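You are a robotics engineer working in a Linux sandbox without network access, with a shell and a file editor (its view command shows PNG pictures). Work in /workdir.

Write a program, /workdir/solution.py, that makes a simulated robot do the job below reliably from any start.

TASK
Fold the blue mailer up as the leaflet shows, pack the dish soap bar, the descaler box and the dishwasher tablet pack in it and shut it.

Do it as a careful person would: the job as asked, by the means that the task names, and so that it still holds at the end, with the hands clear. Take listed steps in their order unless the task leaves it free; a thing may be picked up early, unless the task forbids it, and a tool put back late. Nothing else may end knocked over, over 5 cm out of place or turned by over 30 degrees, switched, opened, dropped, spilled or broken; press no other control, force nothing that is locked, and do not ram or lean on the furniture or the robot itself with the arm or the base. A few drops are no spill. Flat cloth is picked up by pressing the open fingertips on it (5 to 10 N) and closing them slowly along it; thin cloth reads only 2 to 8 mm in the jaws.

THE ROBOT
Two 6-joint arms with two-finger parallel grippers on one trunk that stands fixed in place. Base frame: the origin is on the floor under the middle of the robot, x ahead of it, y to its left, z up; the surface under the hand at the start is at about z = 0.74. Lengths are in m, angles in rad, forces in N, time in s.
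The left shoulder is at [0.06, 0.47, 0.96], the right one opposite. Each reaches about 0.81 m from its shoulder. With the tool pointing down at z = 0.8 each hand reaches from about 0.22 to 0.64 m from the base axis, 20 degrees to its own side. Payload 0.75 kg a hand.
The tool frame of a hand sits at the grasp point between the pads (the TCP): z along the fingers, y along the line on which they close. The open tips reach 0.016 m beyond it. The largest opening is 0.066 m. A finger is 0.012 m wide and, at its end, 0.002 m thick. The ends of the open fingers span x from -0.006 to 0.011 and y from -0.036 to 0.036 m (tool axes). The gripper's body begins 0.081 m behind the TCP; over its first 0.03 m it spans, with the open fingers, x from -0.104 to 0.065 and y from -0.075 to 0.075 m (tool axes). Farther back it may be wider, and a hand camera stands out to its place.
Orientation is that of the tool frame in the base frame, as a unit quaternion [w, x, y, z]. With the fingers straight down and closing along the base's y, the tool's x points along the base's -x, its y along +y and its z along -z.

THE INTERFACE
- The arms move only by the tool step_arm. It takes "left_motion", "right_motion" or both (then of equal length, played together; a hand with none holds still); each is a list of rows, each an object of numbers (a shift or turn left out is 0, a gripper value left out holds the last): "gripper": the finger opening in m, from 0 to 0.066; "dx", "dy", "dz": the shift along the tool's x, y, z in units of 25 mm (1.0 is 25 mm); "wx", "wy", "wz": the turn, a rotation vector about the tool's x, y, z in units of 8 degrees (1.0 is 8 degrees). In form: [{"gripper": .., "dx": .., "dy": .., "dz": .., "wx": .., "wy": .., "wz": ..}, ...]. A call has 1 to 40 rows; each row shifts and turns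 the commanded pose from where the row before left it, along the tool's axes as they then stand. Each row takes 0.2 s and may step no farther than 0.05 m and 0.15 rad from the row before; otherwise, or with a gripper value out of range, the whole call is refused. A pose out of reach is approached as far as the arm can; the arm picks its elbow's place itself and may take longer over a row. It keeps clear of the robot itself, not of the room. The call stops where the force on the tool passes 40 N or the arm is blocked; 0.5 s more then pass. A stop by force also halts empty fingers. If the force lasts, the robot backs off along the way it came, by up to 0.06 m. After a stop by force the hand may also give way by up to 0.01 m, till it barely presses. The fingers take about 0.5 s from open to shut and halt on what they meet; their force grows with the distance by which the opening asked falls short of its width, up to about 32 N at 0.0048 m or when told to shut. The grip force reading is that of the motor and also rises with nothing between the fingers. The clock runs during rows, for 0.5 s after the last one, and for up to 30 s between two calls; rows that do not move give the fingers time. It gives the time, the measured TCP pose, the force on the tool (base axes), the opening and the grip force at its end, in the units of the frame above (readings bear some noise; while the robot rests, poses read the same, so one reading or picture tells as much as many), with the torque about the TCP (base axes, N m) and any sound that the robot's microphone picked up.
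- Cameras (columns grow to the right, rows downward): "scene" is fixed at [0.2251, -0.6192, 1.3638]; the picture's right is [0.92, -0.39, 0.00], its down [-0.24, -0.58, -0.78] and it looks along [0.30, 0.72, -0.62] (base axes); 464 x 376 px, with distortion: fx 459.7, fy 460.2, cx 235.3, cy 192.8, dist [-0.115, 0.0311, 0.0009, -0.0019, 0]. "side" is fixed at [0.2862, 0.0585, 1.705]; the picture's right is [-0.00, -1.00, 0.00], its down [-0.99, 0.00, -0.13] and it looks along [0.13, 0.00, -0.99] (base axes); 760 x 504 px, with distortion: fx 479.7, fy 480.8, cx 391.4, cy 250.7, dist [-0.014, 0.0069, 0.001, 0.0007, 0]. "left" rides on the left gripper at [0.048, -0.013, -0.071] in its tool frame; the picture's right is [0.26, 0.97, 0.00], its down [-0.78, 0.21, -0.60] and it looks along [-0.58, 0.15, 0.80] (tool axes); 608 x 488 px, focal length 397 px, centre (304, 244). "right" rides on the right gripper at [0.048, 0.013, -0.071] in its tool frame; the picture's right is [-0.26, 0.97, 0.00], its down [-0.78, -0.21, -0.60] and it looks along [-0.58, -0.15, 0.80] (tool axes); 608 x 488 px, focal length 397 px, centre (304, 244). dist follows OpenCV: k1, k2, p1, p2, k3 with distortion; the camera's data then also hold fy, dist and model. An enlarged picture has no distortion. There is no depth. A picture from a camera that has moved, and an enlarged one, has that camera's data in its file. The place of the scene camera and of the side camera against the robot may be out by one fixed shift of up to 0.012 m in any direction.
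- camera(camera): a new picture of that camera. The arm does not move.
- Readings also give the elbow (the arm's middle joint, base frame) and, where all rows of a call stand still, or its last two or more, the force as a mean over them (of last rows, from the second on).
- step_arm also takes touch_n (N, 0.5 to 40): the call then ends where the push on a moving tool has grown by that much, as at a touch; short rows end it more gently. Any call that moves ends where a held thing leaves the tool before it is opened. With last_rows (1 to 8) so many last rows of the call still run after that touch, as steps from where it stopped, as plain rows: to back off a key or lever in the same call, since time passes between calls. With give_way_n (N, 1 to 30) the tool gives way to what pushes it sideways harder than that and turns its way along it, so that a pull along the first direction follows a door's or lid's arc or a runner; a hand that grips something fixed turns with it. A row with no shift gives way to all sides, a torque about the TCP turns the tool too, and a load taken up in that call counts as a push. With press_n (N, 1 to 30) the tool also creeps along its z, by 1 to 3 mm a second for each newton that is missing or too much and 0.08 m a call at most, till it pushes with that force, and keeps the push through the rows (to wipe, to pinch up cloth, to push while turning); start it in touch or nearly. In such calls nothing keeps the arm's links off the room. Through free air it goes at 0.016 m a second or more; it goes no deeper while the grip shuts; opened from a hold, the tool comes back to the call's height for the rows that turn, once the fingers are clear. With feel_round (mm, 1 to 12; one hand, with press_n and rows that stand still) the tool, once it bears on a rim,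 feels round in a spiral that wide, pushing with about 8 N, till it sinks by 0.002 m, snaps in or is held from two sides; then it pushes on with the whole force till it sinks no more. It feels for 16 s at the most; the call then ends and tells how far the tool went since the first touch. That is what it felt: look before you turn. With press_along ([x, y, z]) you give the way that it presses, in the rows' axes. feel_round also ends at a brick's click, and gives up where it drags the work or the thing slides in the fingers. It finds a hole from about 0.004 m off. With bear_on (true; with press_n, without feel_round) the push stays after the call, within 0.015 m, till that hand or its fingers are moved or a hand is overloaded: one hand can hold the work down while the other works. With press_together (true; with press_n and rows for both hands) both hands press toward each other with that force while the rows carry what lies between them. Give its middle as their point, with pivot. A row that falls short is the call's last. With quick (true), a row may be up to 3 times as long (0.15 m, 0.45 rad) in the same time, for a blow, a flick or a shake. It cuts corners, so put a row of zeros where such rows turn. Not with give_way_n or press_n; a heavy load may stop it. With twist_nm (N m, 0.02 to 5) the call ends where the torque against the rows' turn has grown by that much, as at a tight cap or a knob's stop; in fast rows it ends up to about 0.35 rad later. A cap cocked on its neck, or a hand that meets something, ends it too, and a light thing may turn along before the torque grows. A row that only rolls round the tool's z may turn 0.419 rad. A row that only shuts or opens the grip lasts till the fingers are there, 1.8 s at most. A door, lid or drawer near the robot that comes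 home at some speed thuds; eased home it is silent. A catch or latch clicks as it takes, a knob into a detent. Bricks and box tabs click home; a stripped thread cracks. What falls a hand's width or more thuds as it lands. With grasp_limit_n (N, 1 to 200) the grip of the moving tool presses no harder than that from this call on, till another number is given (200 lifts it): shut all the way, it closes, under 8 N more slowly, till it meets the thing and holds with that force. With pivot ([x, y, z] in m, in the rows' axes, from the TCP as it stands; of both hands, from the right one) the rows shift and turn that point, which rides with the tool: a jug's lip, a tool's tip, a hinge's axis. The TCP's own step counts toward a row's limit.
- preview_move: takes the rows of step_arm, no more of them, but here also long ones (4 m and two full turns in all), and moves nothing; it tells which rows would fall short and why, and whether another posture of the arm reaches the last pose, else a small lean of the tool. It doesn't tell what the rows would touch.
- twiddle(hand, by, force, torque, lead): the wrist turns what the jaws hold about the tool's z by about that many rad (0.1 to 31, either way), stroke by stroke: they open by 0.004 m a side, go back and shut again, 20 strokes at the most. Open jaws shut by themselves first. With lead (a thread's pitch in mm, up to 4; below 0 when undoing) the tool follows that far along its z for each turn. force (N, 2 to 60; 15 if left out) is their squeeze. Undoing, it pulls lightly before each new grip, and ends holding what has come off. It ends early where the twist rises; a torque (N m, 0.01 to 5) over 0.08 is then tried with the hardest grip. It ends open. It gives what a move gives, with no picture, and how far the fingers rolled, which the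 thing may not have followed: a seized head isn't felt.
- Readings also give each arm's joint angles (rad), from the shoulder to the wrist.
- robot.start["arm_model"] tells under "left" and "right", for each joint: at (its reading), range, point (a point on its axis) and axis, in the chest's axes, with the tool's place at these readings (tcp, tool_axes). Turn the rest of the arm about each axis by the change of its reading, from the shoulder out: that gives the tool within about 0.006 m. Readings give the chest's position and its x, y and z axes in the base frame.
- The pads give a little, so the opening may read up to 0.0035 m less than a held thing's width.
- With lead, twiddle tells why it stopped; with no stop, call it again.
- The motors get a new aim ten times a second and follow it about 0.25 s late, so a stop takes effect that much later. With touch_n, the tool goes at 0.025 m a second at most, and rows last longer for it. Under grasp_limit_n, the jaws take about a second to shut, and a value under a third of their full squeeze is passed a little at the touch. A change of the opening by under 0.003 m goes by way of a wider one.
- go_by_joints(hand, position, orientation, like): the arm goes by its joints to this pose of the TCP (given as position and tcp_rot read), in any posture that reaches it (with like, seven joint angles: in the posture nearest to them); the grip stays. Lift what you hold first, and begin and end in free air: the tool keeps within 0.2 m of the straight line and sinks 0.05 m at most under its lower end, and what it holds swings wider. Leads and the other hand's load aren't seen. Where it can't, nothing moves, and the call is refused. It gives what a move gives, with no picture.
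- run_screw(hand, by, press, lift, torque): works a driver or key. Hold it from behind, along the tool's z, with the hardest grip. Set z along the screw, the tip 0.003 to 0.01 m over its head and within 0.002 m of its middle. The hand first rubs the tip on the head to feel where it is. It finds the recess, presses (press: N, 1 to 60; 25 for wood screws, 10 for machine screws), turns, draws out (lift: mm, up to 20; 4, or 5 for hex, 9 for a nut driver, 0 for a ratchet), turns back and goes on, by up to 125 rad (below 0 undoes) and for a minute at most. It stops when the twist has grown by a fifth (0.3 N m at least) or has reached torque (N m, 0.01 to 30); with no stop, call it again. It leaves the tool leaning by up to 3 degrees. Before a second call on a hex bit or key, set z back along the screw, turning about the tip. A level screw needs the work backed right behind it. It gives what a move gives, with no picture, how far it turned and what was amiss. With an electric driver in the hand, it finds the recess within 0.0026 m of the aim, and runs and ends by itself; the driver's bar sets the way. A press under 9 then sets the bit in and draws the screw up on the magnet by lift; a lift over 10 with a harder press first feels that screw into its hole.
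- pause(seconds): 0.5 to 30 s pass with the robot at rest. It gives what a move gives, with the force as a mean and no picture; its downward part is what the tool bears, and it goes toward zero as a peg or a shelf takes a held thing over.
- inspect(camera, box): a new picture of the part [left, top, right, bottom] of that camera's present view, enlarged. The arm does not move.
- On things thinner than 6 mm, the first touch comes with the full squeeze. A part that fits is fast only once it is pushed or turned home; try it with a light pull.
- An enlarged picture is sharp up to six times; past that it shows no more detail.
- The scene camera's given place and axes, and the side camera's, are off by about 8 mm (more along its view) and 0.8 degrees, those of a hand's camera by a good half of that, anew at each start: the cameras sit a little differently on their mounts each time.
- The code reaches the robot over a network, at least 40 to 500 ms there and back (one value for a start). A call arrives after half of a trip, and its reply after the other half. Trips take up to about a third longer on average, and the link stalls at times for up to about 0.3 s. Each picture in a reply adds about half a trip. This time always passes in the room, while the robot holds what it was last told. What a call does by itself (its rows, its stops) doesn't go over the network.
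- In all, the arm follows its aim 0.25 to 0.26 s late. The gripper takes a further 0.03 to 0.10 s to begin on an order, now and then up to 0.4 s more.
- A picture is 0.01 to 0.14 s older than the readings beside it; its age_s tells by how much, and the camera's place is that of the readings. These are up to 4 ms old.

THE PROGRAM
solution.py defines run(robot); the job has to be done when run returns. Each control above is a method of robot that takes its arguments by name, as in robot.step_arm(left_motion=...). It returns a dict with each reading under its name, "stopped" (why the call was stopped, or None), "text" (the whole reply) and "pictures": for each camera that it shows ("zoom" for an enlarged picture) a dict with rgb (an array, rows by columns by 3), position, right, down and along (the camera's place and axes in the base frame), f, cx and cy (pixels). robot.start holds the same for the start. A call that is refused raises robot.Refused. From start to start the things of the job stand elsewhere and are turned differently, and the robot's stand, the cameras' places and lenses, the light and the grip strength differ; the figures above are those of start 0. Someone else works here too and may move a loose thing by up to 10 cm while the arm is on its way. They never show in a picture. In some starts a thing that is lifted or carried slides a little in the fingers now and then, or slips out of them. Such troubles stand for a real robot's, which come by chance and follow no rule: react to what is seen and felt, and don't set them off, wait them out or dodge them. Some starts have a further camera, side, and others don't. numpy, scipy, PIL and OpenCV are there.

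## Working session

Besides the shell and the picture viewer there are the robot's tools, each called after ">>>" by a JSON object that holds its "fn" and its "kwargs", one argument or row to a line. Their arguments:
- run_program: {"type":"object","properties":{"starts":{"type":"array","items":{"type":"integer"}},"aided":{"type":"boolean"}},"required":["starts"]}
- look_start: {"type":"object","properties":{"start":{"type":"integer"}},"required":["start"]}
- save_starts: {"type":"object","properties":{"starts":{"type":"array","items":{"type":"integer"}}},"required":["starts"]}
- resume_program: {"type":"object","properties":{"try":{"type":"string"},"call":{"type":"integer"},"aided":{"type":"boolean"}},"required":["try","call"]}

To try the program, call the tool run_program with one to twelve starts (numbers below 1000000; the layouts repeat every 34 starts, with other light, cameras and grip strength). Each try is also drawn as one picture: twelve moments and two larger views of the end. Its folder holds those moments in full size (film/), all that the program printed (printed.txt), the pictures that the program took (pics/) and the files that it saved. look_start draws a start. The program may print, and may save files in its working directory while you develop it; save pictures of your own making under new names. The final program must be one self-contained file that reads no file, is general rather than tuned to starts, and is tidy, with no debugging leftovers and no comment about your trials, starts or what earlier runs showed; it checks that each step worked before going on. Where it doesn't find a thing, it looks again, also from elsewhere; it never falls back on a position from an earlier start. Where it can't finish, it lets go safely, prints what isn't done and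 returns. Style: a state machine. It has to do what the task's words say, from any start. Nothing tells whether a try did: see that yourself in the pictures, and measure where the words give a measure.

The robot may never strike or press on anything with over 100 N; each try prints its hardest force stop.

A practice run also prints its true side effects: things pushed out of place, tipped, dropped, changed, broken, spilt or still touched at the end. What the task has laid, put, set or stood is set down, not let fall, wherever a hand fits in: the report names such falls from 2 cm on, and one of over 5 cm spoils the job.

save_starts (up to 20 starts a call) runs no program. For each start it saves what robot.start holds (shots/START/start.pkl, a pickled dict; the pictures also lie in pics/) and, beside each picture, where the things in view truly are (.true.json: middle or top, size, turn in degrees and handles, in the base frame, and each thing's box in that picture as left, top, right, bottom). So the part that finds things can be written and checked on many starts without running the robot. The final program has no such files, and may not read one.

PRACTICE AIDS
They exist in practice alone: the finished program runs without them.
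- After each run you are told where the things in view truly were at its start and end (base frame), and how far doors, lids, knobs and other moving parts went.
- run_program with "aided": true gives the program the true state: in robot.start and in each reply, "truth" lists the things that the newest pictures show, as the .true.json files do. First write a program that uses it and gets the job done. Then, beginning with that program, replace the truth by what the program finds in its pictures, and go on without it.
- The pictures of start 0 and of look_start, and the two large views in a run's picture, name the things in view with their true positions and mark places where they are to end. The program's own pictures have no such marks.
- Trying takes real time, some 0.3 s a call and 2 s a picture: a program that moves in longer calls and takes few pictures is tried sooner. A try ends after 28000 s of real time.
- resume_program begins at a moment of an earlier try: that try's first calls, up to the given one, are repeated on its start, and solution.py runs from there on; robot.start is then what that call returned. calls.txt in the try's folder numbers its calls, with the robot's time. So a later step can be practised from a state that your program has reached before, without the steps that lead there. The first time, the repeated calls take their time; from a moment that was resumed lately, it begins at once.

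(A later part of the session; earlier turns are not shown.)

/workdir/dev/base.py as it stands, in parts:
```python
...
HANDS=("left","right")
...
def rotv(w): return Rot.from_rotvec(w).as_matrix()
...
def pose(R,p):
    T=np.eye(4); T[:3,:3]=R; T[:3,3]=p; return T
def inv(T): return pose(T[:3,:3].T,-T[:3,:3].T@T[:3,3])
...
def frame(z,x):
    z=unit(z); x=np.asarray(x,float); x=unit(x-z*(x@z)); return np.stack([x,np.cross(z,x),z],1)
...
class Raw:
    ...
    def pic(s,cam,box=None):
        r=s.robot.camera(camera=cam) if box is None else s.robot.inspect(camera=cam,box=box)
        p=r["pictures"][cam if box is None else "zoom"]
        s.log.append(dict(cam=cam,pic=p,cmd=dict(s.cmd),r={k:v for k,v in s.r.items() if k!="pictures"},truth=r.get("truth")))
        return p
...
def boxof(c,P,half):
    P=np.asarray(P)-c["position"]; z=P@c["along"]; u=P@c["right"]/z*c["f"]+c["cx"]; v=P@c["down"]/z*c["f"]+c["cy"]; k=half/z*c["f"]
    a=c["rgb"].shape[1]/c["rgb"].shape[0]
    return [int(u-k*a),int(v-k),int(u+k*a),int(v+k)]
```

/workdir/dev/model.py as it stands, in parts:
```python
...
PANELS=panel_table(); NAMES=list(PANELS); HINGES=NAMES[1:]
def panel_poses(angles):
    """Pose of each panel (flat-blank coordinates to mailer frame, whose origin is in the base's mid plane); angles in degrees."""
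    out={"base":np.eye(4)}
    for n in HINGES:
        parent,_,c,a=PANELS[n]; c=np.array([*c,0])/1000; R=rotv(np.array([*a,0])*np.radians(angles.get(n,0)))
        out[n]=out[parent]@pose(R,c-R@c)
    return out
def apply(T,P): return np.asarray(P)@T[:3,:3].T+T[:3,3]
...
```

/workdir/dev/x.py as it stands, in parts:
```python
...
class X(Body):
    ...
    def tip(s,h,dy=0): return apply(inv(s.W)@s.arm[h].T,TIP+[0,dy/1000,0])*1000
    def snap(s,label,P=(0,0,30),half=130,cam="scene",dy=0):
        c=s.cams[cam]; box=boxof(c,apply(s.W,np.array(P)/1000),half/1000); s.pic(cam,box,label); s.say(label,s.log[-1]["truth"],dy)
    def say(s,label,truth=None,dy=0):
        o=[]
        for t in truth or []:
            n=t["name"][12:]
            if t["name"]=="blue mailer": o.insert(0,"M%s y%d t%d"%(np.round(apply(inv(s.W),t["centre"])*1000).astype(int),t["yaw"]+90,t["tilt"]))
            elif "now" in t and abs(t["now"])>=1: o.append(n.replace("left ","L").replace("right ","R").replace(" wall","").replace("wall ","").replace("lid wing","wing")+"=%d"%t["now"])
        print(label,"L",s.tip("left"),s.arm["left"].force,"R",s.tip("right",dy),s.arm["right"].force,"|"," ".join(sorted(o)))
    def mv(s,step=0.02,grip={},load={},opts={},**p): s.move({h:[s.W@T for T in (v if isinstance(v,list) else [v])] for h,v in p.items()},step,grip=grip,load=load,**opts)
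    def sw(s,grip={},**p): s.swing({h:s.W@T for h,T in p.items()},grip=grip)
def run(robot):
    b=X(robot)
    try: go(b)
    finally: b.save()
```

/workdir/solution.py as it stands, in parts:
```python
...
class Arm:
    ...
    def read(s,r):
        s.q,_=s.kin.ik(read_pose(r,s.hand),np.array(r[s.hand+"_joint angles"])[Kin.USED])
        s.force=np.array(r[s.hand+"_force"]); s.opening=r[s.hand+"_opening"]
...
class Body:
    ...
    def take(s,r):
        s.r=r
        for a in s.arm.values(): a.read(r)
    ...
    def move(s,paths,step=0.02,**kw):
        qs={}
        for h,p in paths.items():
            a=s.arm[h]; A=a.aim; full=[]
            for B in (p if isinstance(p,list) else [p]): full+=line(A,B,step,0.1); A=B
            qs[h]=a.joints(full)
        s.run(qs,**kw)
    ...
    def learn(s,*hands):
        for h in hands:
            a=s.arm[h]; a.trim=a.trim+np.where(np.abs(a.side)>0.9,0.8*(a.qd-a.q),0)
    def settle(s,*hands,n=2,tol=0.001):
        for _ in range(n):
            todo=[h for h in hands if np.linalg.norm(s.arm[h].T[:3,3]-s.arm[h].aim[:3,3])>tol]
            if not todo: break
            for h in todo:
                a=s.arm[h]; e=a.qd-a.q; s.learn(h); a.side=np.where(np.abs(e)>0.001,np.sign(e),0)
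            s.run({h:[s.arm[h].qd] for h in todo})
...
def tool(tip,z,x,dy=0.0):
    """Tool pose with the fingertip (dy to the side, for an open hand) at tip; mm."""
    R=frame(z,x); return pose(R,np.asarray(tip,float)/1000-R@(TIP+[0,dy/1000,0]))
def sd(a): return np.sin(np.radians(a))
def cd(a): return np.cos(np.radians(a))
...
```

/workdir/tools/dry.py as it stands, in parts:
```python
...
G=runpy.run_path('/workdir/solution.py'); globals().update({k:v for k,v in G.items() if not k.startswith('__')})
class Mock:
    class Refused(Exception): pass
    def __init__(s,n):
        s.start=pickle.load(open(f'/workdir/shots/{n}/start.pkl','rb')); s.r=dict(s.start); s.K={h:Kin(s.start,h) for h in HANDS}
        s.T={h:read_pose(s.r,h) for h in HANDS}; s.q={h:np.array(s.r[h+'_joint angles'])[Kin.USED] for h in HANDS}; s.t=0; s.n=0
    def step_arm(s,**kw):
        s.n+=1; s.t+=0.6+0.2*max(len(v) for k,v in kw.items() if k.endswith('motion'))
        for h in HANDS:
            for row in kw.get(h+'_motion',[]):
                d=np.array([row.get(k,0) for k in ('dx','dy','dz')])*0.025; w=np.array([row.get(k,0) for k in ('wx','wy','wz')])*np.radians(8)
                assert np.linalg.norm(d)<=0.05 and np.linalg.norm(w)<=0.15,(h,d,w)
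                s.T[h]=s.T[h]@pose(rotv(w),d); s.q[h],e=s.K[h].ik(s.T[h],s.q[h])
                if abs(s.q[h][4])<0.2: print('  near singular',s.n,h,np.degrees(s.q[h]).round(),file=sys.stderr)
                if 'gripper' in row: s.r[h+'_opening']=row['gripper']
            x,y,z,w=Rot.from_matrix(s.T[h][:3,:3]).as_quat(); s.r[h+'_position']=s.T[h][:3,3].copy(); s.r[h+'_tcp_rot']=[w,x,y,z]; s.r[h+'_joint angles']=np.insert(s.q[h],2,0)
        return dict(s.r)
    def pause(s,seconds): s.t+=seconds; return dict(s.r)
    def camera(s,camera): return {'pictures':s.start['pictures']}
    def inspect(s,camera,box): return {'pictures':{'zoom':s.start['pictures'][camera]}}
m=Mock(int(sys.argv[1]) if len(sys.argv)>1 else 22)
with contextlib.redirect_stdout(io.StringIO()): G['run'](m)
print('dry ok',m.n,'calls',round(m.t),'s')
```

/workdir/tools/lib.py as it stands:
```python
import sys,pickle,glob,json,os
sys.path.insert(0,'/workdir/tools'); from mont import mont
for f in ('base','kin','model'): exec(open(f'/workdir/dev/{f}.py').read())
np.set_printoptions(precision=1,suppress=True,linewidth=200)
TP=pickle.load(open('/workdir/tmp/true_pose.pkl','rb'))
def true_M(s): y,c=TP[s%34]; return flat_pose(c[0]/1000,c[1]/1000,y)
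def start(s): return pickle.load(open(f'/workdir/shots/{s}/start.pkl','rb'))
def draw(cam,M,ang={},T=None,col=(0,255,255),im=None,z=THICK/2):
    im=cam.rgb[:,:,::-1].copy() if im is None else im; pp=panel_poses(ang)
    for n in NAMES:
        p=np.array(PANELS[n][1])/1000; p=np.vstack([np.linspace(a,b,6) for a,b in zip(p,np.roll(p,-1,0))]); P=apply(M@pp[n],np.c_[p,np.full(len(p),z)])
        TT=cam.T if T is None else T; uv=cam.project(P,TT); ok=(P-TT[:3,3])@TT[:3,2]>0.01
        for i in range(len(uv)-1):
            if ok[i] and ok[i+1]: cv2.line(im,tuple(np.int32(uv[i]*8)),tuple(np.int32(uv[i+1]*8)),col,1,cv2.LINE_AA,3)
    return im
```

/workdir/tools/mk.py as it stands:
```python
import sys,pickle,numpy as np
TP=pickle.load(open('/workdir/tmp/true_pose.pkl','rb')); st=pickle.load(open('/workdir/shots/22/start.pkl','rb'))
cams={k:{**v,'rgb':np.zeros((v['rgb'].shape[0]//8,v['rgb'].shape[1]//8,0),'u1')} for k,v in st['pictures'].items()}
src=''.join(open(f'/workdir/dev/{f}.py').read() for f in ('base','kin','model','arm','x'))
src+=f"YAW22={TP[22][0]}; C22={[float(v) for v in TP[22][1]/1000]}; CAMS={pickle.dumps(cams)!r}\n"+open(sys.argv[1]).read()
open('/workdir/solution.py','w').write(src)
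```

View /workdir/tmp/a.png

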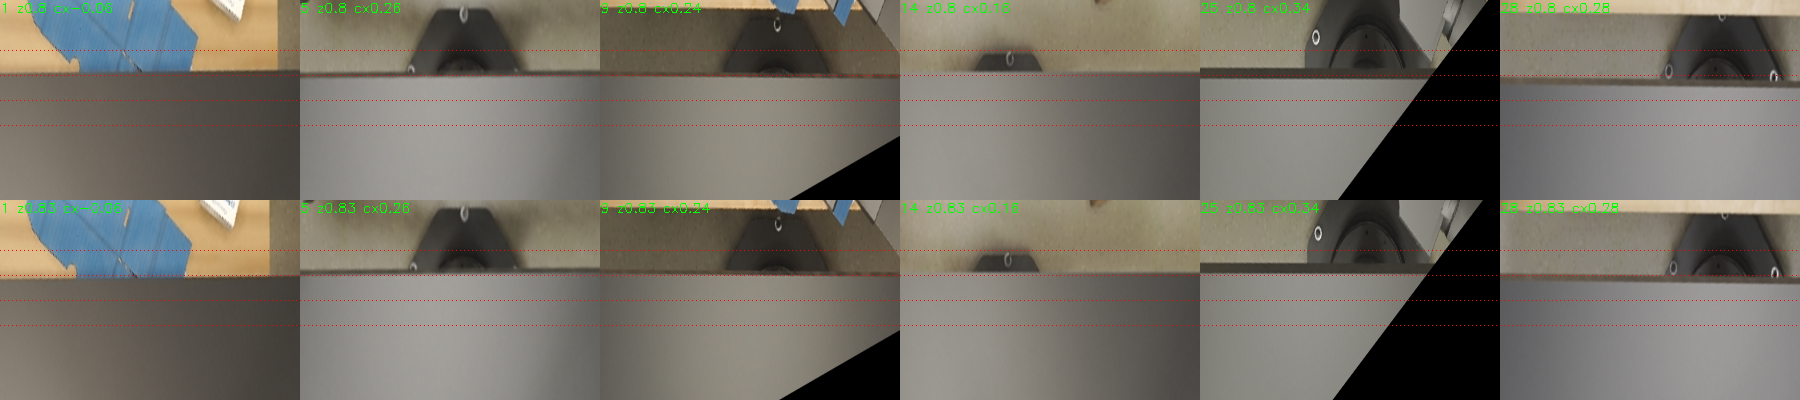

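```bash
cd /workdir
cat > dev/shape.py <<'E'
def block(x,y,z,step=8):
    g=[np.linspace(a,b,int(abs(b-a)/step)+2) for a,b in (x,y,z)]; P=np.stack(np.meshgrid(*g,indexing="ij"),-1); m=np.ones(P.shape[:3],bool); m[1:-1,1:-1,1:-1]=False
    return P[m]
def finger_points():
    out=[]
    for z in np.r_[16,13,10,np.arange(6,-82,-5.0)]:
        x0=np.interp(z,[-81,-66,-58,16],[-22,-29,-28,-1.5]); x1=np.interp(z,[-81,-62,-52,-36,16],[16,27,27,17,8.5])
        y0=np.interp(z,[-81,16],[6,0]); y1=np.interp(z,[-81,-42,16],[27,24,1.8])
        out+=[(x,y,z) for x in np.linspace(x0,x1,5) for y in (y0,y1)]
    return np.array(out)
FINGER=finger_points()
TRUNK=np.vstack([block((-25,15),(-75,75),(-110,-81)),block((15,30),(-45,45),(-110,-81)),block((-104,-55),(-22,22),(-145,-83)),block((-55,-25),(-18,18),(-135,-105)),block((-32,28),(-30,30),(-230,-110),12)])
def hand_points(hand,opening):
    """Points on the gripper's surface, in the tool frame."""
    f=FINGER+[0,500*opening,0]; y=13 if hand=="right" else -13
    return np.vstack([f,f*[1,-1,1],TRUNK,block((42,65),(y-12,y+12),(-90,-65))])/1000
E
cat >> tools/lib.py <<'E'
exec(open('/workdir/dev/shape.py').read())
E
cat > tools/geo.py <<'E'
from scipy.spatial import cKDTree
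def panel_gap(P,M,ang,names=None):
    """distance (mm) of points to each panel"""
    pp=panel_poses(ang); out={}
    for n in names or NAMES:
        Q=apply(inv(M@pp[n]),P)*1000; poly=np.array(PANELS[n][1]); a=poly; b=np.roll(poly,-1,0); d=b-a
        t=np.clip(((Q[:,None,:2]-a)*d).sum(2)/(d*d).sum(1),0,1); e=np.linalg.norm(Q[:,None,:2]-a-t[...,None]*d,axis=2).min(1)
        cross=((a[:,1]>Q[:,1:2])!=(b[:,1]>Q[:,1:2]))&(Q[:,:1]<a[:,0]+(Q[:,1:2]-a[:,1])*d[:,0]/np.where(d[:,1]==0,1e-9,d[:,1]))
        e[cross.sum(1)%2==1]=0; out[n]=np.hypot(e,np.maximum(np.abs(Q[:,2])-1.4,0)).min()
    return out
def views(M,ang,hands,size=420,span=0.42,c=(0,0,0.09)):
    """three orthographic views in the mailer frame; hands: list of (hand,T,opening)"""
    pp=panel_poses(ang); ims=[]
    for U,V in (([0,-1,0],[0,0,-1]),([1,0,0],[0,0,-1]),([0,-1,0],[-1,0,0])):
        im=np.full((size,size,3),255,'u1'); f=lambda P:np.int32((np.c_[(P-c)@U,(P-c)@V]/span+0.5)*size)
        for h,T,g in hands:
            for u in f(apply(inv(M)@T,hand_points(h,g))): cv2.circle(im,tuple(map(int,u)),1,(0,0,200) if h=='right' else (0,150,0),-1)
        for n in NAMES:
            p=np.array(PANELS[n][1])/1000; cv2.polylines(im,[f(apply(pp[n],np.c_[p,0*p[:,0]]))],True,(200,80,0),1)
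        ims.append(im)
    return np.hstack(ims)
E
python3 - <<'E'
s=open('tools/dry.py').read()
s=s.replace("class Mock:","exec(open('/workdir/dev/shape.py').read()); from scipy.spatial import cKDTree\nclass Mock:")
s=s.replace("""        for h in HANDS:
            for row in kw""","""        tr={h:[s.T[h]] for h in HANDS}
        for h in HANDS:
            for row in kw""")
s=s.replace("                if 'gripper' in row","                tr[h].append(s.T[h])\n                if 'gripper' in row")
s=s.replace("""np.insert(s.q[h],2,0)
""","""np.insert(s.q[h],2,0)
        gap=9;plate=9;low=9
        for i in range(max(map(len,tr.values()))):
            P=[apply(tr[h][min(i,len(tr[h])-1)],hand_points(h,s.r[h+'_opening'])) for h in HANDS]; A=np.vstack(P)
            gap=min(gap,cKDTree(P[0]).query(P[1],distance_upper_bound=0.05)[0].min()); plate=min(plate,np.maximum(A[:,0]-0.175,A[:,2]-0.83).min()); low=min(low,A[:,2].min()-0.74)
        if gap<0.025 or plate<0.012 or low<-0.012: print('  call',s.n,'gap %.0f plate %.0f low %.0f'%(gap*1e3,plate*1e3,low*1e3),file=sys.stderr)
""")
open('tools/dry.py','w').write(s)
s=open('dev/x.py').read()
s=s.replace('cam="scene",dy=0','cam="side",dy=0')
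s=s.replace("def run(robot):",'''def grab(b,T,f=8,g=None):
    """put hands down (tool poses by height) and press"""
    b.sw(grip={h:0 if g is None else g for h in T},**{h:t(50) for h,t in T.items()}); b.learn(*T)
    b.mv(**{h:t(9) for h,t in T.items()}); b.settle(*T,n=1); b.mv(step=0.003,**{h:t(2.8) for h,t in T.items()})
    b.mv(load={h:[0,0,-f] for h in T},**{h:t(2.8) for h,t in T.items()})
def release(b,*hands,up=50):
    b.move({h:b.arm[h].aim for h in hands},load={h:[0,0,0] for h in hands}); b.move({h:pose(np.eye(3),[0,0,up/1000])@b.arm[h].aim for h in hands})
def rehome(b):
    b.pic("side",boxof(b.cams["side"],b.W[:3,3],0.15),"rehome"); t=[t for t in b.log.pop()["truth"] or [] if t["name"]=="blue mailer"]
    if t: b.W=pose(rotv([0,0,np.radians(t[0]["yaw"]+90)]),[*t[0]["centre"][:2],0.74]); print("home",t[0]["centre"],t[0]["yaw"])
def lean(k,t): return [0,-k*sd(t),-cd(t)]
def run(robot):''')
open('dev/x.py','w').write(s)
E
cat > dev/e4.py <<'E'
def go(b):
    T={h:(lambda z,k=k:tool([0,k*110,z],lean(k,20),[-1,0,0])) for h,k in (("left",1),("right",-1))}
    grab(b,T,5); b.say("pressed")
    b.W=pose(np.eye(3),[0.35,0.0,0.74]); b.mv(step=0.008,**{h:t(2.8) for h,t in T.items()}); b.snap("dragged")
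    release(b,"left","right"); rehome(b)
    def pf(x,z,t=15): return tool([x,-50,z],[sd(t),0.15,-cd(t)],[0,1,0],-33)
    def arc(a,r,t=15): return pf(-45.5-r*cd(a),1.4+r*sd(a)-0.4,t)
    b.sw(right=pf(-118,50),grip={"right":0.066}); b.learn("right")
    grab(b,{"left":lambda z:tool([35,65,z],lean(1,35),[-1,0,0])})
    b.mv(right=pf(-116,8)); b.settle("right"); b.mv(right=[pf(-114,1),pf(-104,1)],step=0.003); b.snap("push",dy=-33)
    a0=0
    for a in (30,60,90,120,140,160):
        b.mv(right=[arc(u,58.5 if u<60 else 55) for u in np.arange(a0,a+1,10)],step=0.006); b.snap(f"at{a}",dy=-33)
        if a>=60:
            a0=a*0.4-10; b.mv(right=[arc(u,55) for u in np.arange(a,a0-1,-10)],step=0.01); b.snap("off",dy=-33)
        else: a0=a
    b.take(b.robot.pause(seconds=10)); b.snap("later")
E
python3 tools/mk.py dev/e4.py && python3 tools/dry.py
```

```text
Traceback (most recent call last):
  File "/workdir/tools/dry.py", line 32, in <module>
    with contextlib.redirect_stdout(io.StringIO()): G['run'](m)
                                                    ~~~~~~~~^^^
  File "/workdir/solution.py", line 296, in run
    try: go(b)
         ~~^^^
  File "/workdir/solution.py", line 306, in go
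    b.sw(right=pf(-118,50),grip={"right":0.066}); b.learn("right")
    ~~~~^^^^^^^^^^^^^^^^^^^^^^^^^^^^^^^^^^^^^^^^
  File "/workdir/solution.py", line 282, in sw
    def sw(s,grip={},**p): s.swing({h:s.W@T for h,T in p.items()},grip=grip)
                           ~~~~~~~^^^^^^^^^^^^^^^^^^^^^^^^^^^^^^^^^^^^^^^^^^
  File "/workdir/solution.py", line 232, in swing
    a=s.arm[h]; qs[h]=[best_joints(a,T)]
                       ~~~~~~~~~~~^^^^^
  File "/workdir/solution.py", line 258, in best_joints
    raise RuntimeError(f"{a.hand} cannot reach {np.round(T[:3,3],3)} {np.degrees(q).round()}")
RuntimeError: right cannot reach [ 0.3 -0.1  0.8] [ 69.  26. 105. -18.  36. 175.]
```

```bash
cd /workdir && ls -la . dev tools && cat dev/base.py dev/kin.py
```

```text
.:
total 64
drwxr-xr-x  9 agent agent  4096 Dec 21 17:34 .
drwxr-xr-x 22 root  root   4096 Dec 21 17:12 ..
drwxr-xr-x  2 agent agent  4096 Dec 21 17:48 dev
drwxr-xr-x  2 agent agent  4096 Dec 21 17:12 pics
drwxr-xr-x 10 agent agent  4096 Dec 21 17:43 runs
drwxr-xr-x 36 agent agent  4096 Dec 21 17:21 shots
-rw-r--r--  1 agent agent 23488 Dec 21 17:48 solution.py
drwxr-xr-x  3 agent agent  4096 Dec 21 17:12 start0
drwxr-xr-x  2 agent agent  4096 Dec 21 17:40 tmp
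drwxr-xr-x  2 agent agent  4096 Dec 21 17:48 tools

dev:
total 56
drwxr-xr-x 2 agent agent 4096 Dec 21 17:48 .
drwxr-xr-x 9 agent agent 4096 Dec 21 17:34 ..
-rw-r--r-- 1 agent agent 5326 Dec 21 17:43 arm.py
-rw-r--r-- 1 agent agent 2592 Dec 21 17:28 base.py
-rw-r--r-- 1 agent agent 1229 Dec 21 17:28 e1.py
-rw-r--r-- 1 agent agent  901 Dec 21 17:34 e2.py
-rw-r--r-- 1 agent agent  725 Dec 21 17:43 e3.py
-rw-r--r-- 1 agent agent 1056 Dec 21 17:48 e4.py
-rw-r--r-- 1 agent agent 1531 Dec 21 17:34 kin.py
-rw-r--r-- 1 agent agent 5826 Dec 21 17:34 model.py
-rw-r--r-- 1 agent agent 1052 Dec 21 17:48 shape.py
-rw-r--r-- 1 agent agent 2356 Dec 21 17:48 x.py

tools:
total 36
drwxr-xr-x 2 agent agent 4096 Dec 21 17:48 .
drwxr-xr-x 9 agent agent 4096 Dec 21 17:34 ..
-rw-r--r-- 1 agent agent 2433 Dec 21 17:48 dry.py
-rw-r--r-- 1 agent agent 1347 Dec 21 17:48 geo.py
-rw-r--r-- 1 agent agent 1041 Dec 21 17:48 lib.py
-rw-r--r-- 1 agent agent  519 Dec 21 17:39 mk.py
-rw-r--r-- 1 agent agent  861 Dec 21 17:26 mont.py
-rw-r--r-- 1 agent agent  840 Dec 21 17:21 ov.py
-rw-r--r-- 1 agent agent  453 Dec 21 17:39 show.py
import numpy as np, cv2, json, pickle, time
from scipy.spatial.transform import Rotation as Rot
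HANDS=("left","right")
def unit(v):
    v=np.asarray(v,float); return v/np.linalg.norm(v)
def rotv(w): return Rot.from_rotvec(w).as_matrix()
def logr(R): return Rot.from_matrix(R).as_rotvec()
def pose(R,p):
    T=np.eye(4); T[:3,:3]=R; T[:3,3]=p; return T
def inv(T): return pose(T[:3,:3].T,-T[:3,:3].T@T[:3,3])
def read_pose(r,h):
    q=r[h+"_tcp_rot"]; return pose(Rot.from_quat([q[1],q[2],q[3],q[0]]).as_matrix(),r[h+"_position"])
def frame(z,x):
    z=unit(z); x=np.asarray(x,float); x=unit(x-z*(x@z)); return np.stack([x,np.cross(z,x),z],1)
def blend(A,B,s): return pose(A[:3,:3]@rotv(s*logr(A[:3,:3].T@B[:3,:3])),A[:3,3]+s*(B[:3,3]-A[:3,3]))
def line(A,B,step=0.03,turn=0.13):
    n=int(np.ceil(max(np.linalg.norm(B[:3,3]-A[:3,3])/step,np.linalg.norm(logr(A[:3,:3].T@B[:3,:3]))/turn,1)))
    return [blend(A,B,(i+1)/n) for i in range(n)]
class Raw:
    def __init__(s,robot):
        s.robot=robot; s.r=robot.start; s.cmd={h:read_pose(s.r,h) for h in HANDS}; s.log=[]
    def play(s,paths,grip={},**kw):
        n=max(len(p) for p in paths.values()); rows={}
        for h,p in paths.items():
            p=list(p)+[p[-1]]*(n-len(p)); out=[]; A=s.cmd[h]
            for B in p:
                D=inv(A)@B; d=D[:3,3]/0.025; w=logr(D[:3,:3])/np.radians(8)
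                out.append(dict(zip(("dx","dy","dz","wx","wy","wz"),map(float,[*d,*w])))); A=B
            if h in grip: out[0]["gripper"]=grip[h]
            rows[h+"_motion"]=out; s.cmd[h]=A
        for i in range(0,n,40):
            s.r=s.robot.step_arm(**{k:v[i:i+40] for k,v in rows.items()},**kw)
            if s.r["stopped"]: print("STOP",s.r["stopped"]); break
        s.log.append(dict(cmd=dict(s.cmd),r={k:v for k,v in s.r.items() if k!="pictures"}))
        return s.r
    def go(s,step=0.04,grip={},opts={},**t):
        return s.play({h:line(s.cmd[h],T,step) for h,T in t.items()},grip,**opts)
    def pic(s,cam,box=None):
        r=s.robot.camera(camera=cam) if box is None else s.robot.inspect(camera=cam,box=box)
        p=r["pictures"][cam if box is None else "zoom"]
        s.log.append(dict(cam=cam,pic=p,cmd=dict(s.cmd),r={k:v for k,v in s.r.items() if k!="pictures"},truth=r.get("truth")))
        return p
    def save(s): pickle.dump(s.log,open("log.pkl","wb"))
def boxof(c,P,half):
    P=np.asarray(P)-c["position"]; z=P@c["along"]; u=P@c["right"]/z*c["f"]+c["cx"]; v=P@c["down"]/z*c["f"]+c["cy"]; k=half/z*c["f"]
    a=c["rgb"].shape[1]/c["rgb"].shape[0]
    return [int(u-k*a),int(v-k),int(u+k*a),int(v+k)]
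class Kin:
    """Forward and inverse kinematics of one arm, from the model that the robot gives."""
    USED=[0,1,3,4,5,6]
    def __init__(s,start,hand):
        m=start["arm_model"][hand]; C=np.array(start["chest axes"],float).T; c=np.array(start["chest position"],float)
        pick=lambda k: np.array(m[k],float)[s.USED]
        s.at,s.range=pick("at"),pick("range")
        s.point=pick("point")@C.T+c; s.axis=pick("axis")@C.T; s.axis/=np.linalg.norm(s.axis,axis=1)[:,None]
        s.tool=pose(Rot.from_matrix(C@np.array(m["tool_axes"]).T).as_matrix(),C@m["tcp"]+c)
        s.K=np.array([[[0,-z,y],[z,0,-x],[-y,x,0]] for x,y,z in s.axis]); s.KK=s.K@s.K
    def chain(s,q):
        d=(q-s.at)[:,None,None]; Rs=np.eye(3)+np.sin(d)*s.K+(1-np.cos(d))*s.KK
        R,p=np.eye(3),np.zeros(3); pts=[]; axs=[]
        for Ri,c,a in zip(Rs,s.point,s.axis):
            pts.append(R@c+p); axs.append(R@a); p=p+R@(c-Ri@c); R=R@Ri
        return pose(R,p)@s.tool,np.array(pts),np.array(axs)
    def fk(s,q): return s.chain(q)[0]
    def jac(s,q):
        T,pts,axs=s.chain(q); return T,np.vstack([np.cross(axs,T[:3,3]-pts).T,axs.T])
    def ik(s,T,q,n=30):
        q=np.array(q,float)
        for _ in range(n):
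            A,J=s.jac(q); e=np.r_[T[:3,3]-A[:3,3],logr(T[:3,:3]@A[:3,:3].T)]
            if np.abs(e).max()<2e-5: break
            d=np.linalg.solve(J.T@J+1e-5*np.eye(6),J.T@e); q=q+d*min(1,0.4/np.abs(d).max())
        return q,np.abs(e).max()
    def margin(s,q): return min((q-s.range[:,0]).min(),(s.range[:,1]-q).min())
```

```bash
cd /workdir && cat dev/arm.py dev/x.py dev/e4.py
```

```text
LAG=np.radians([0.3,0.55,0.5,0.35,0.25,0.3])
STIFF=np.array([45,265,227,12,60,12.])
class Arm:
    """One arm: what it reads, where it truly is and what it was last told."""
    def __init__(s,start,hand):
        s.hand=hand; s.kin=Kin(start,hand); s.off=np.zeros(6); s.gain=np.zeros(6); s.mount=np.eye(4); s.mid=np.radians([50,25,110,0,45,0])
        s.read(start); s.resync(); s.load=np.zeros(3)
    def read(s,r):
        s.q,_=s.kin.ik(read_pose(r,s.hand),np.array(r[s.hand+"_joint angles"])[Kin.USED])
        s.force=np.array(r[s.hand+"_force"]); s.opening=r[s.hand+"_opening"]
    def resync(s): s.qc=s.q.copy(); s.qd=s.q.copy(); s.side=np.zeros(6); s.trim=np.zeros(6)
    def real(s,q): return q+s.off+s.gain*(q-s.mid)
    def at(s,q): return s.kin.fk(s.real(q))
    @property
    def T(s): return s.at(s.q)
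    @property
    def aim(s): return s.at(s.qd)
    def solve(s,T,q):
        r,e=s.kin.ik(T,s.real(q)); return (r-s.off+s.gain*s.mid)/(1+s.gain),e
    def joints(s,path):
        q=s.qd; out=[]
        for T in path:
            q,e=s.solve(T,q)
            if e>1e-3 or s.kin.margin(q)<0.03: raise RuntimeError(f"{s.hand} out of reach {np.round(T[:3,3],3)} {np.degrees(q).round()}")
            out.append(q)
        return out
    def rows(s,qs,load=None):
        out=[]; f0=s.load; f1=f0 if load is None else np.asarray(load,float); A=s.kin.fk(s.qc)
        for i,q in enumerate(qs):
            s.side=np.clip(s.side+(q-s.qd)/0.002,-1,1); s.qd=q; s.load=f0+(f1-f0)*(i+1)/len(qs)
            bend=s.kin.jac(q)[1][:3].T@s.load/STIFF
            s.qc=q+LAG*s.side+s.trim+bend
            B=s.kin.fk(s.qc); D=inv(A)@B; A=B
            out.append(dict(zip(("dx","dy","dz","wx","wy","wz"),map(float,[*D[:3,3]/0.025,*logr(D[:3,:3])/np.radians(8)]))))
        return out
def dense(qs,arm,step,turn):
    out=[]; a=arm.qd
    for b in qs:
        n=max(1,int(np.ceil(np.abs(b-a).max()/0.22)))
        while True:
            part=[a+(b-a)*i/n for i in range(n+1)]; Ts=[arm.kin.fk(q) for q in part]; Ds=[inv(A)@B for A,B in zip(Ts,Ts[1:])]
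            over=max(max(np.linalg.norm(D[:3,3])/step,np.linalg.norm(logr(D[:3,:3]))/turn) for D in Ds)
            if over<=1.02: break
            n=max(n+1,int(n*over))
        out+=part[1:]; a=b
    return out
class Body:
    def __init__(s,robot):
        s.robot=robot; s.r=robot.start; s.arm={h:Arm(robot.start,h) for h in HANDS}; s.log=[]
    def take(s,r):
        s.r=r
        for a in s.arm.values(): a.read(r)
    def run(s,qs,grip={},load={},step=0.03,turn=0.11,**kw):
        qs={h:dense(v,s.arm[h],step,turn) for h,v in qs.items()}; n=max(map(len,qs.values())); rows={}
        for h,v in qs.items():
            rows[h+"_motion"]=s.arm[h].rows(v+[v[-1]]*(n-len(v)),load.get(h))
            if h in grip: rows[h+"_motion"][0]["gripper"]=grip[h]
        for i in range(0,n,40):
            s.take(s.robot.step_arm(**{k:v[i:i+40] for k,v in rows.items()},**kw))
            if s.r["stopped"]:
                print("STOP",s.r["stopped"])
                for h in qs: s.arm[h].resync()
                break
        s.log.append(dict(q={h:(a.q,a.qd,a.qc) for h,a in s.arm.items()},r={k:v for k,v in s.r.items() if k!="pictures"}))
    def move(s,paths,step=0.02,**kw):
        qs={}
        for h,p in paths.items():
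            a=s.arm[h]; A=a.aim; full=[]
            for B in (p if isinstance(p,list) else [p]): full+=line(A,B,step,0.1); A=B
            qs[h]=a.joints(full)
        s.run(qs,**kw)
    def swing(s,targets,**kw):
        qs={}
        for h,T in targets.items():
            a=s.arm[h]; qs[h]=[best_joints(a,T)]
        s.run(qs,**kw)
    def learn(s,*hands):
        for h in hands:
            a=s.arm[h]; a.trim=a.trim+np.where(np.abs(a.side)>0.9,0.8*(a.qd-a.q),0)
    def settle(s,*hands,n=2,tol=0.001):
        for _ in range(n):
            todo=[h for h in hands if np.linalg.norm(s.arm[h].T[:3,3]-s.arm[h].aim[:3,3])>tol]
            if not todo: break
            for h in todo:
                a=s.arm[h]; e=a.qd-a.q; s.learn(h); a.side=np.where(np.abs(e)>0.001,np.sign(e),0)
            s.run({h:[s.arm[h].qd] for h in todo})
    def pic(s,cam,box=None,label=""):
        r=s.robot.camera(camera=cam) if box is None else s.robot.inspect(camera=cam,box=box)
        p=r["pictures"][cam if box is None else "zoom"]
        s.log.append(dict(cam=cam,pic=p,label=label,T={h:a.T for h,a in s.arm.items()},q={h:(a.q,a.qd,a.qc) for h,a in s.arm.items()},g={h:a.opening for h,a in s.arm.items()},truth=r.get("truth")))
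        return p
    def save(s): pickle.dump(s.log,open("log.pkl","wb"))
def best_joints(a,T):
    best=None
    for roll in (0,1.3,-1.3):
        for spin in (0,2,-2):
            q,e=a.solve(T,np.array([0.9,0.4,1.8,roll,0.9,spin]))
            if q[4]<0: q=q+[0,0,0,np.pi,-2*q[4],np.pi]
            q[[3,5]]=(q[[3,5]]+np.pi)%(2*np.pi)-np.pi; q,e=a.solve(T,q)
            if e<1e-3 and a.kin.margin(q)>0.03: return q
    raise RuntimeError(f"{a.hand} cannot reach {np.round(T[:3,3],3)} {np.degrees(q).round()}")
TIP=np.array([0.0035,0,0.016])
def tool(tip,z,x,dy=0.0):
    """Tool pose with the fingertip (dy to the side, for an open hand) at tip; mm."""
    R=frame(z,x); return pose(R,np.asarray(tip,float)/1000-R@(TIP+[0,dy/1000,0]))
def sd(a): return np.sin(np.radians(a))
def cd(a): return np.cos(np.radians(a))
np.set_printoptions(precision=1,suppress=True,linewidth=200)
class X(Body):
    def __init__(s,robot):
        super().__init__(robot)
        s.arm["left"].off=np.radians([-1.0,-0.1,0.1,2.0,0.4,-2.6]); s.arm["right"].off=np.radians([-0.2,0.2,-0.4,0.2,0.7,-4.2])
        s.W=pose(rotv([0,0,YAW22]),[*C22,0.74]); s.cams=pickle.loads(CAMS)
    def tip(s,h,dy=0): return apply(inv(s.W)@s.arm[h].T,TIP+[0,dy/1000,0])*1000
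    def snap(s,label,P=(0,0,30),half=130,cam="side",dy=0):
        c=s.cams[cam]; box=boxof(c,apply(s.W,np.array(P)/1000),half/1000); s.pic(cam,box,label); s.say(label,s.log[-1]["truth"],dy)
    def say(s,label,truth=None,dy=0):
        o=[]
        for t in truth or []:
            n=t["name"][12:]
            if t["name"]=="blue mailer": o.insert(0,"M%s y%d t%d"%(np.round(apply(inv(s.W),t["centre"])*1000).astype(int),t["yaw"]+90,t["tilt"]))
            elif "now" in t and abs(t["now"])>=1: o.append(n.replace("left ","L").replace("right ","R").replace(" wall","").replace("wall ","").replace("lid wing","wing")+"=%d"%t["now"])
        print(label,"L",s.tip("left"),s.arm["left"].force,"R",s.tip("right",dy),s.arm["right"].force,"|"," ".join(sorted(o)))
    def mv(s,step=0.02,grip={},load={},opts={},**p): s.move({h:[s.W@T for T in (v if isinstance(v,list) else [v])] for h,v in p.items()},step,grip=grip,load=load,**opts)
    def sw(s,grip={},**p): s.swing({h:s.W@T for h,T in p.items()},grip=grip)
def grab(b,T,f=8,g=None):
    """put hands down (tool poses by height) and press"""
    b.sw(grip={h:0 if g is None else g for h in T},**{h:t(50) for h,t in T.items()}); b.learn(*T)
    b.mv(**{h:t(9) for h,t in T.items()}); b.settle(*T,n=1); b.mv(step=0.003,**{h:t(2.8) for h,t in T.items()})
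    b.mv(load={h:[0,0,-f] for h in T},**{h:t(2.8) for h,t in T.items()})
def release(b,*hands,up=50):
    b.move({h:b.arm[h].aim for h in hands},load={h:[0,0,0] for h in hands}); b.move({h:pose(np.eye(3),[0,0,up/1000])@b.arm[h].aim for h in hands})
def rehome(b):
    b.pic("side",boxof(b.cams["side"],b.W[:3,3],0.15),"rehome"); t=[t for t in b.log.pop()["truth"] or [] if t["name"]=="blue mailer"]
    if t: b.W=pose(rotv([0,0,np.radians(t[0]["yaw"]+90)]),[*t[0]["centre"][:2],0.74]); print("home",t[0]["centre"],t[0]["yaw"])
def lean(k,t): return [0,-k*sd(t),-cd(t)]
def run(robot):
    b=X(robot)
    try: go(b)
    finally: b.save()
def go(b):
    T={h:(lambda z,k=k:tool([0,k*110,z],lean(k,20),[-1,0,0])) for h,k in (("left",1),("right",-1))}
    grab(b,T,5); b.say("pressed")
    b.W=pose(np.eye(3),[0.35,0.0,0.74]); b.mv(step=0.008,**{h:t(2.8) for h,t in T.items()}); b.snap("dragged")
    release(b,"left","right"); rehome(b)
    def pf(x,z,t=15): return tool([x,-50,z],[sd(t),0.15,-cd(t)],[0,1,0],-33)
    def arc(a,r,t=15): return pf(-45.5-r*cd(a),1.4+r*sd(a)-0.4,t)
    b.sw(right=pf(-118,50),grip={"right":0.066}); b.learn("right")
    grab(b,{"left":lambda z:tool([35,65,z],lean(1,35),[-1,0,0])})
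    b.mv(right=pf(-116,8)); b.settle("right"); b.mv(right=[pf(-114,1),pf(-104,1)],step=0.003); b.snap("push",dy=-33)
    a0=0
    for a in (30,60,90,120,140,160):
        b.mv(right=[arc(u,58.5 if u<60 else 55) for u in np.arange(a0,a+1,10)],step=0.006); b.snap(f"at{a}",dy=-33)
        if a>=60:
            a0=a*0.4-10; b.mv(right=[arc(u,55) for u in np.arange(a,a0-1,-10)],step=0.01); b.snap("off",dy=-33)
        else: a0=a
    b.take(b.robot.pause(seconds=10)); b.snap("later")
```

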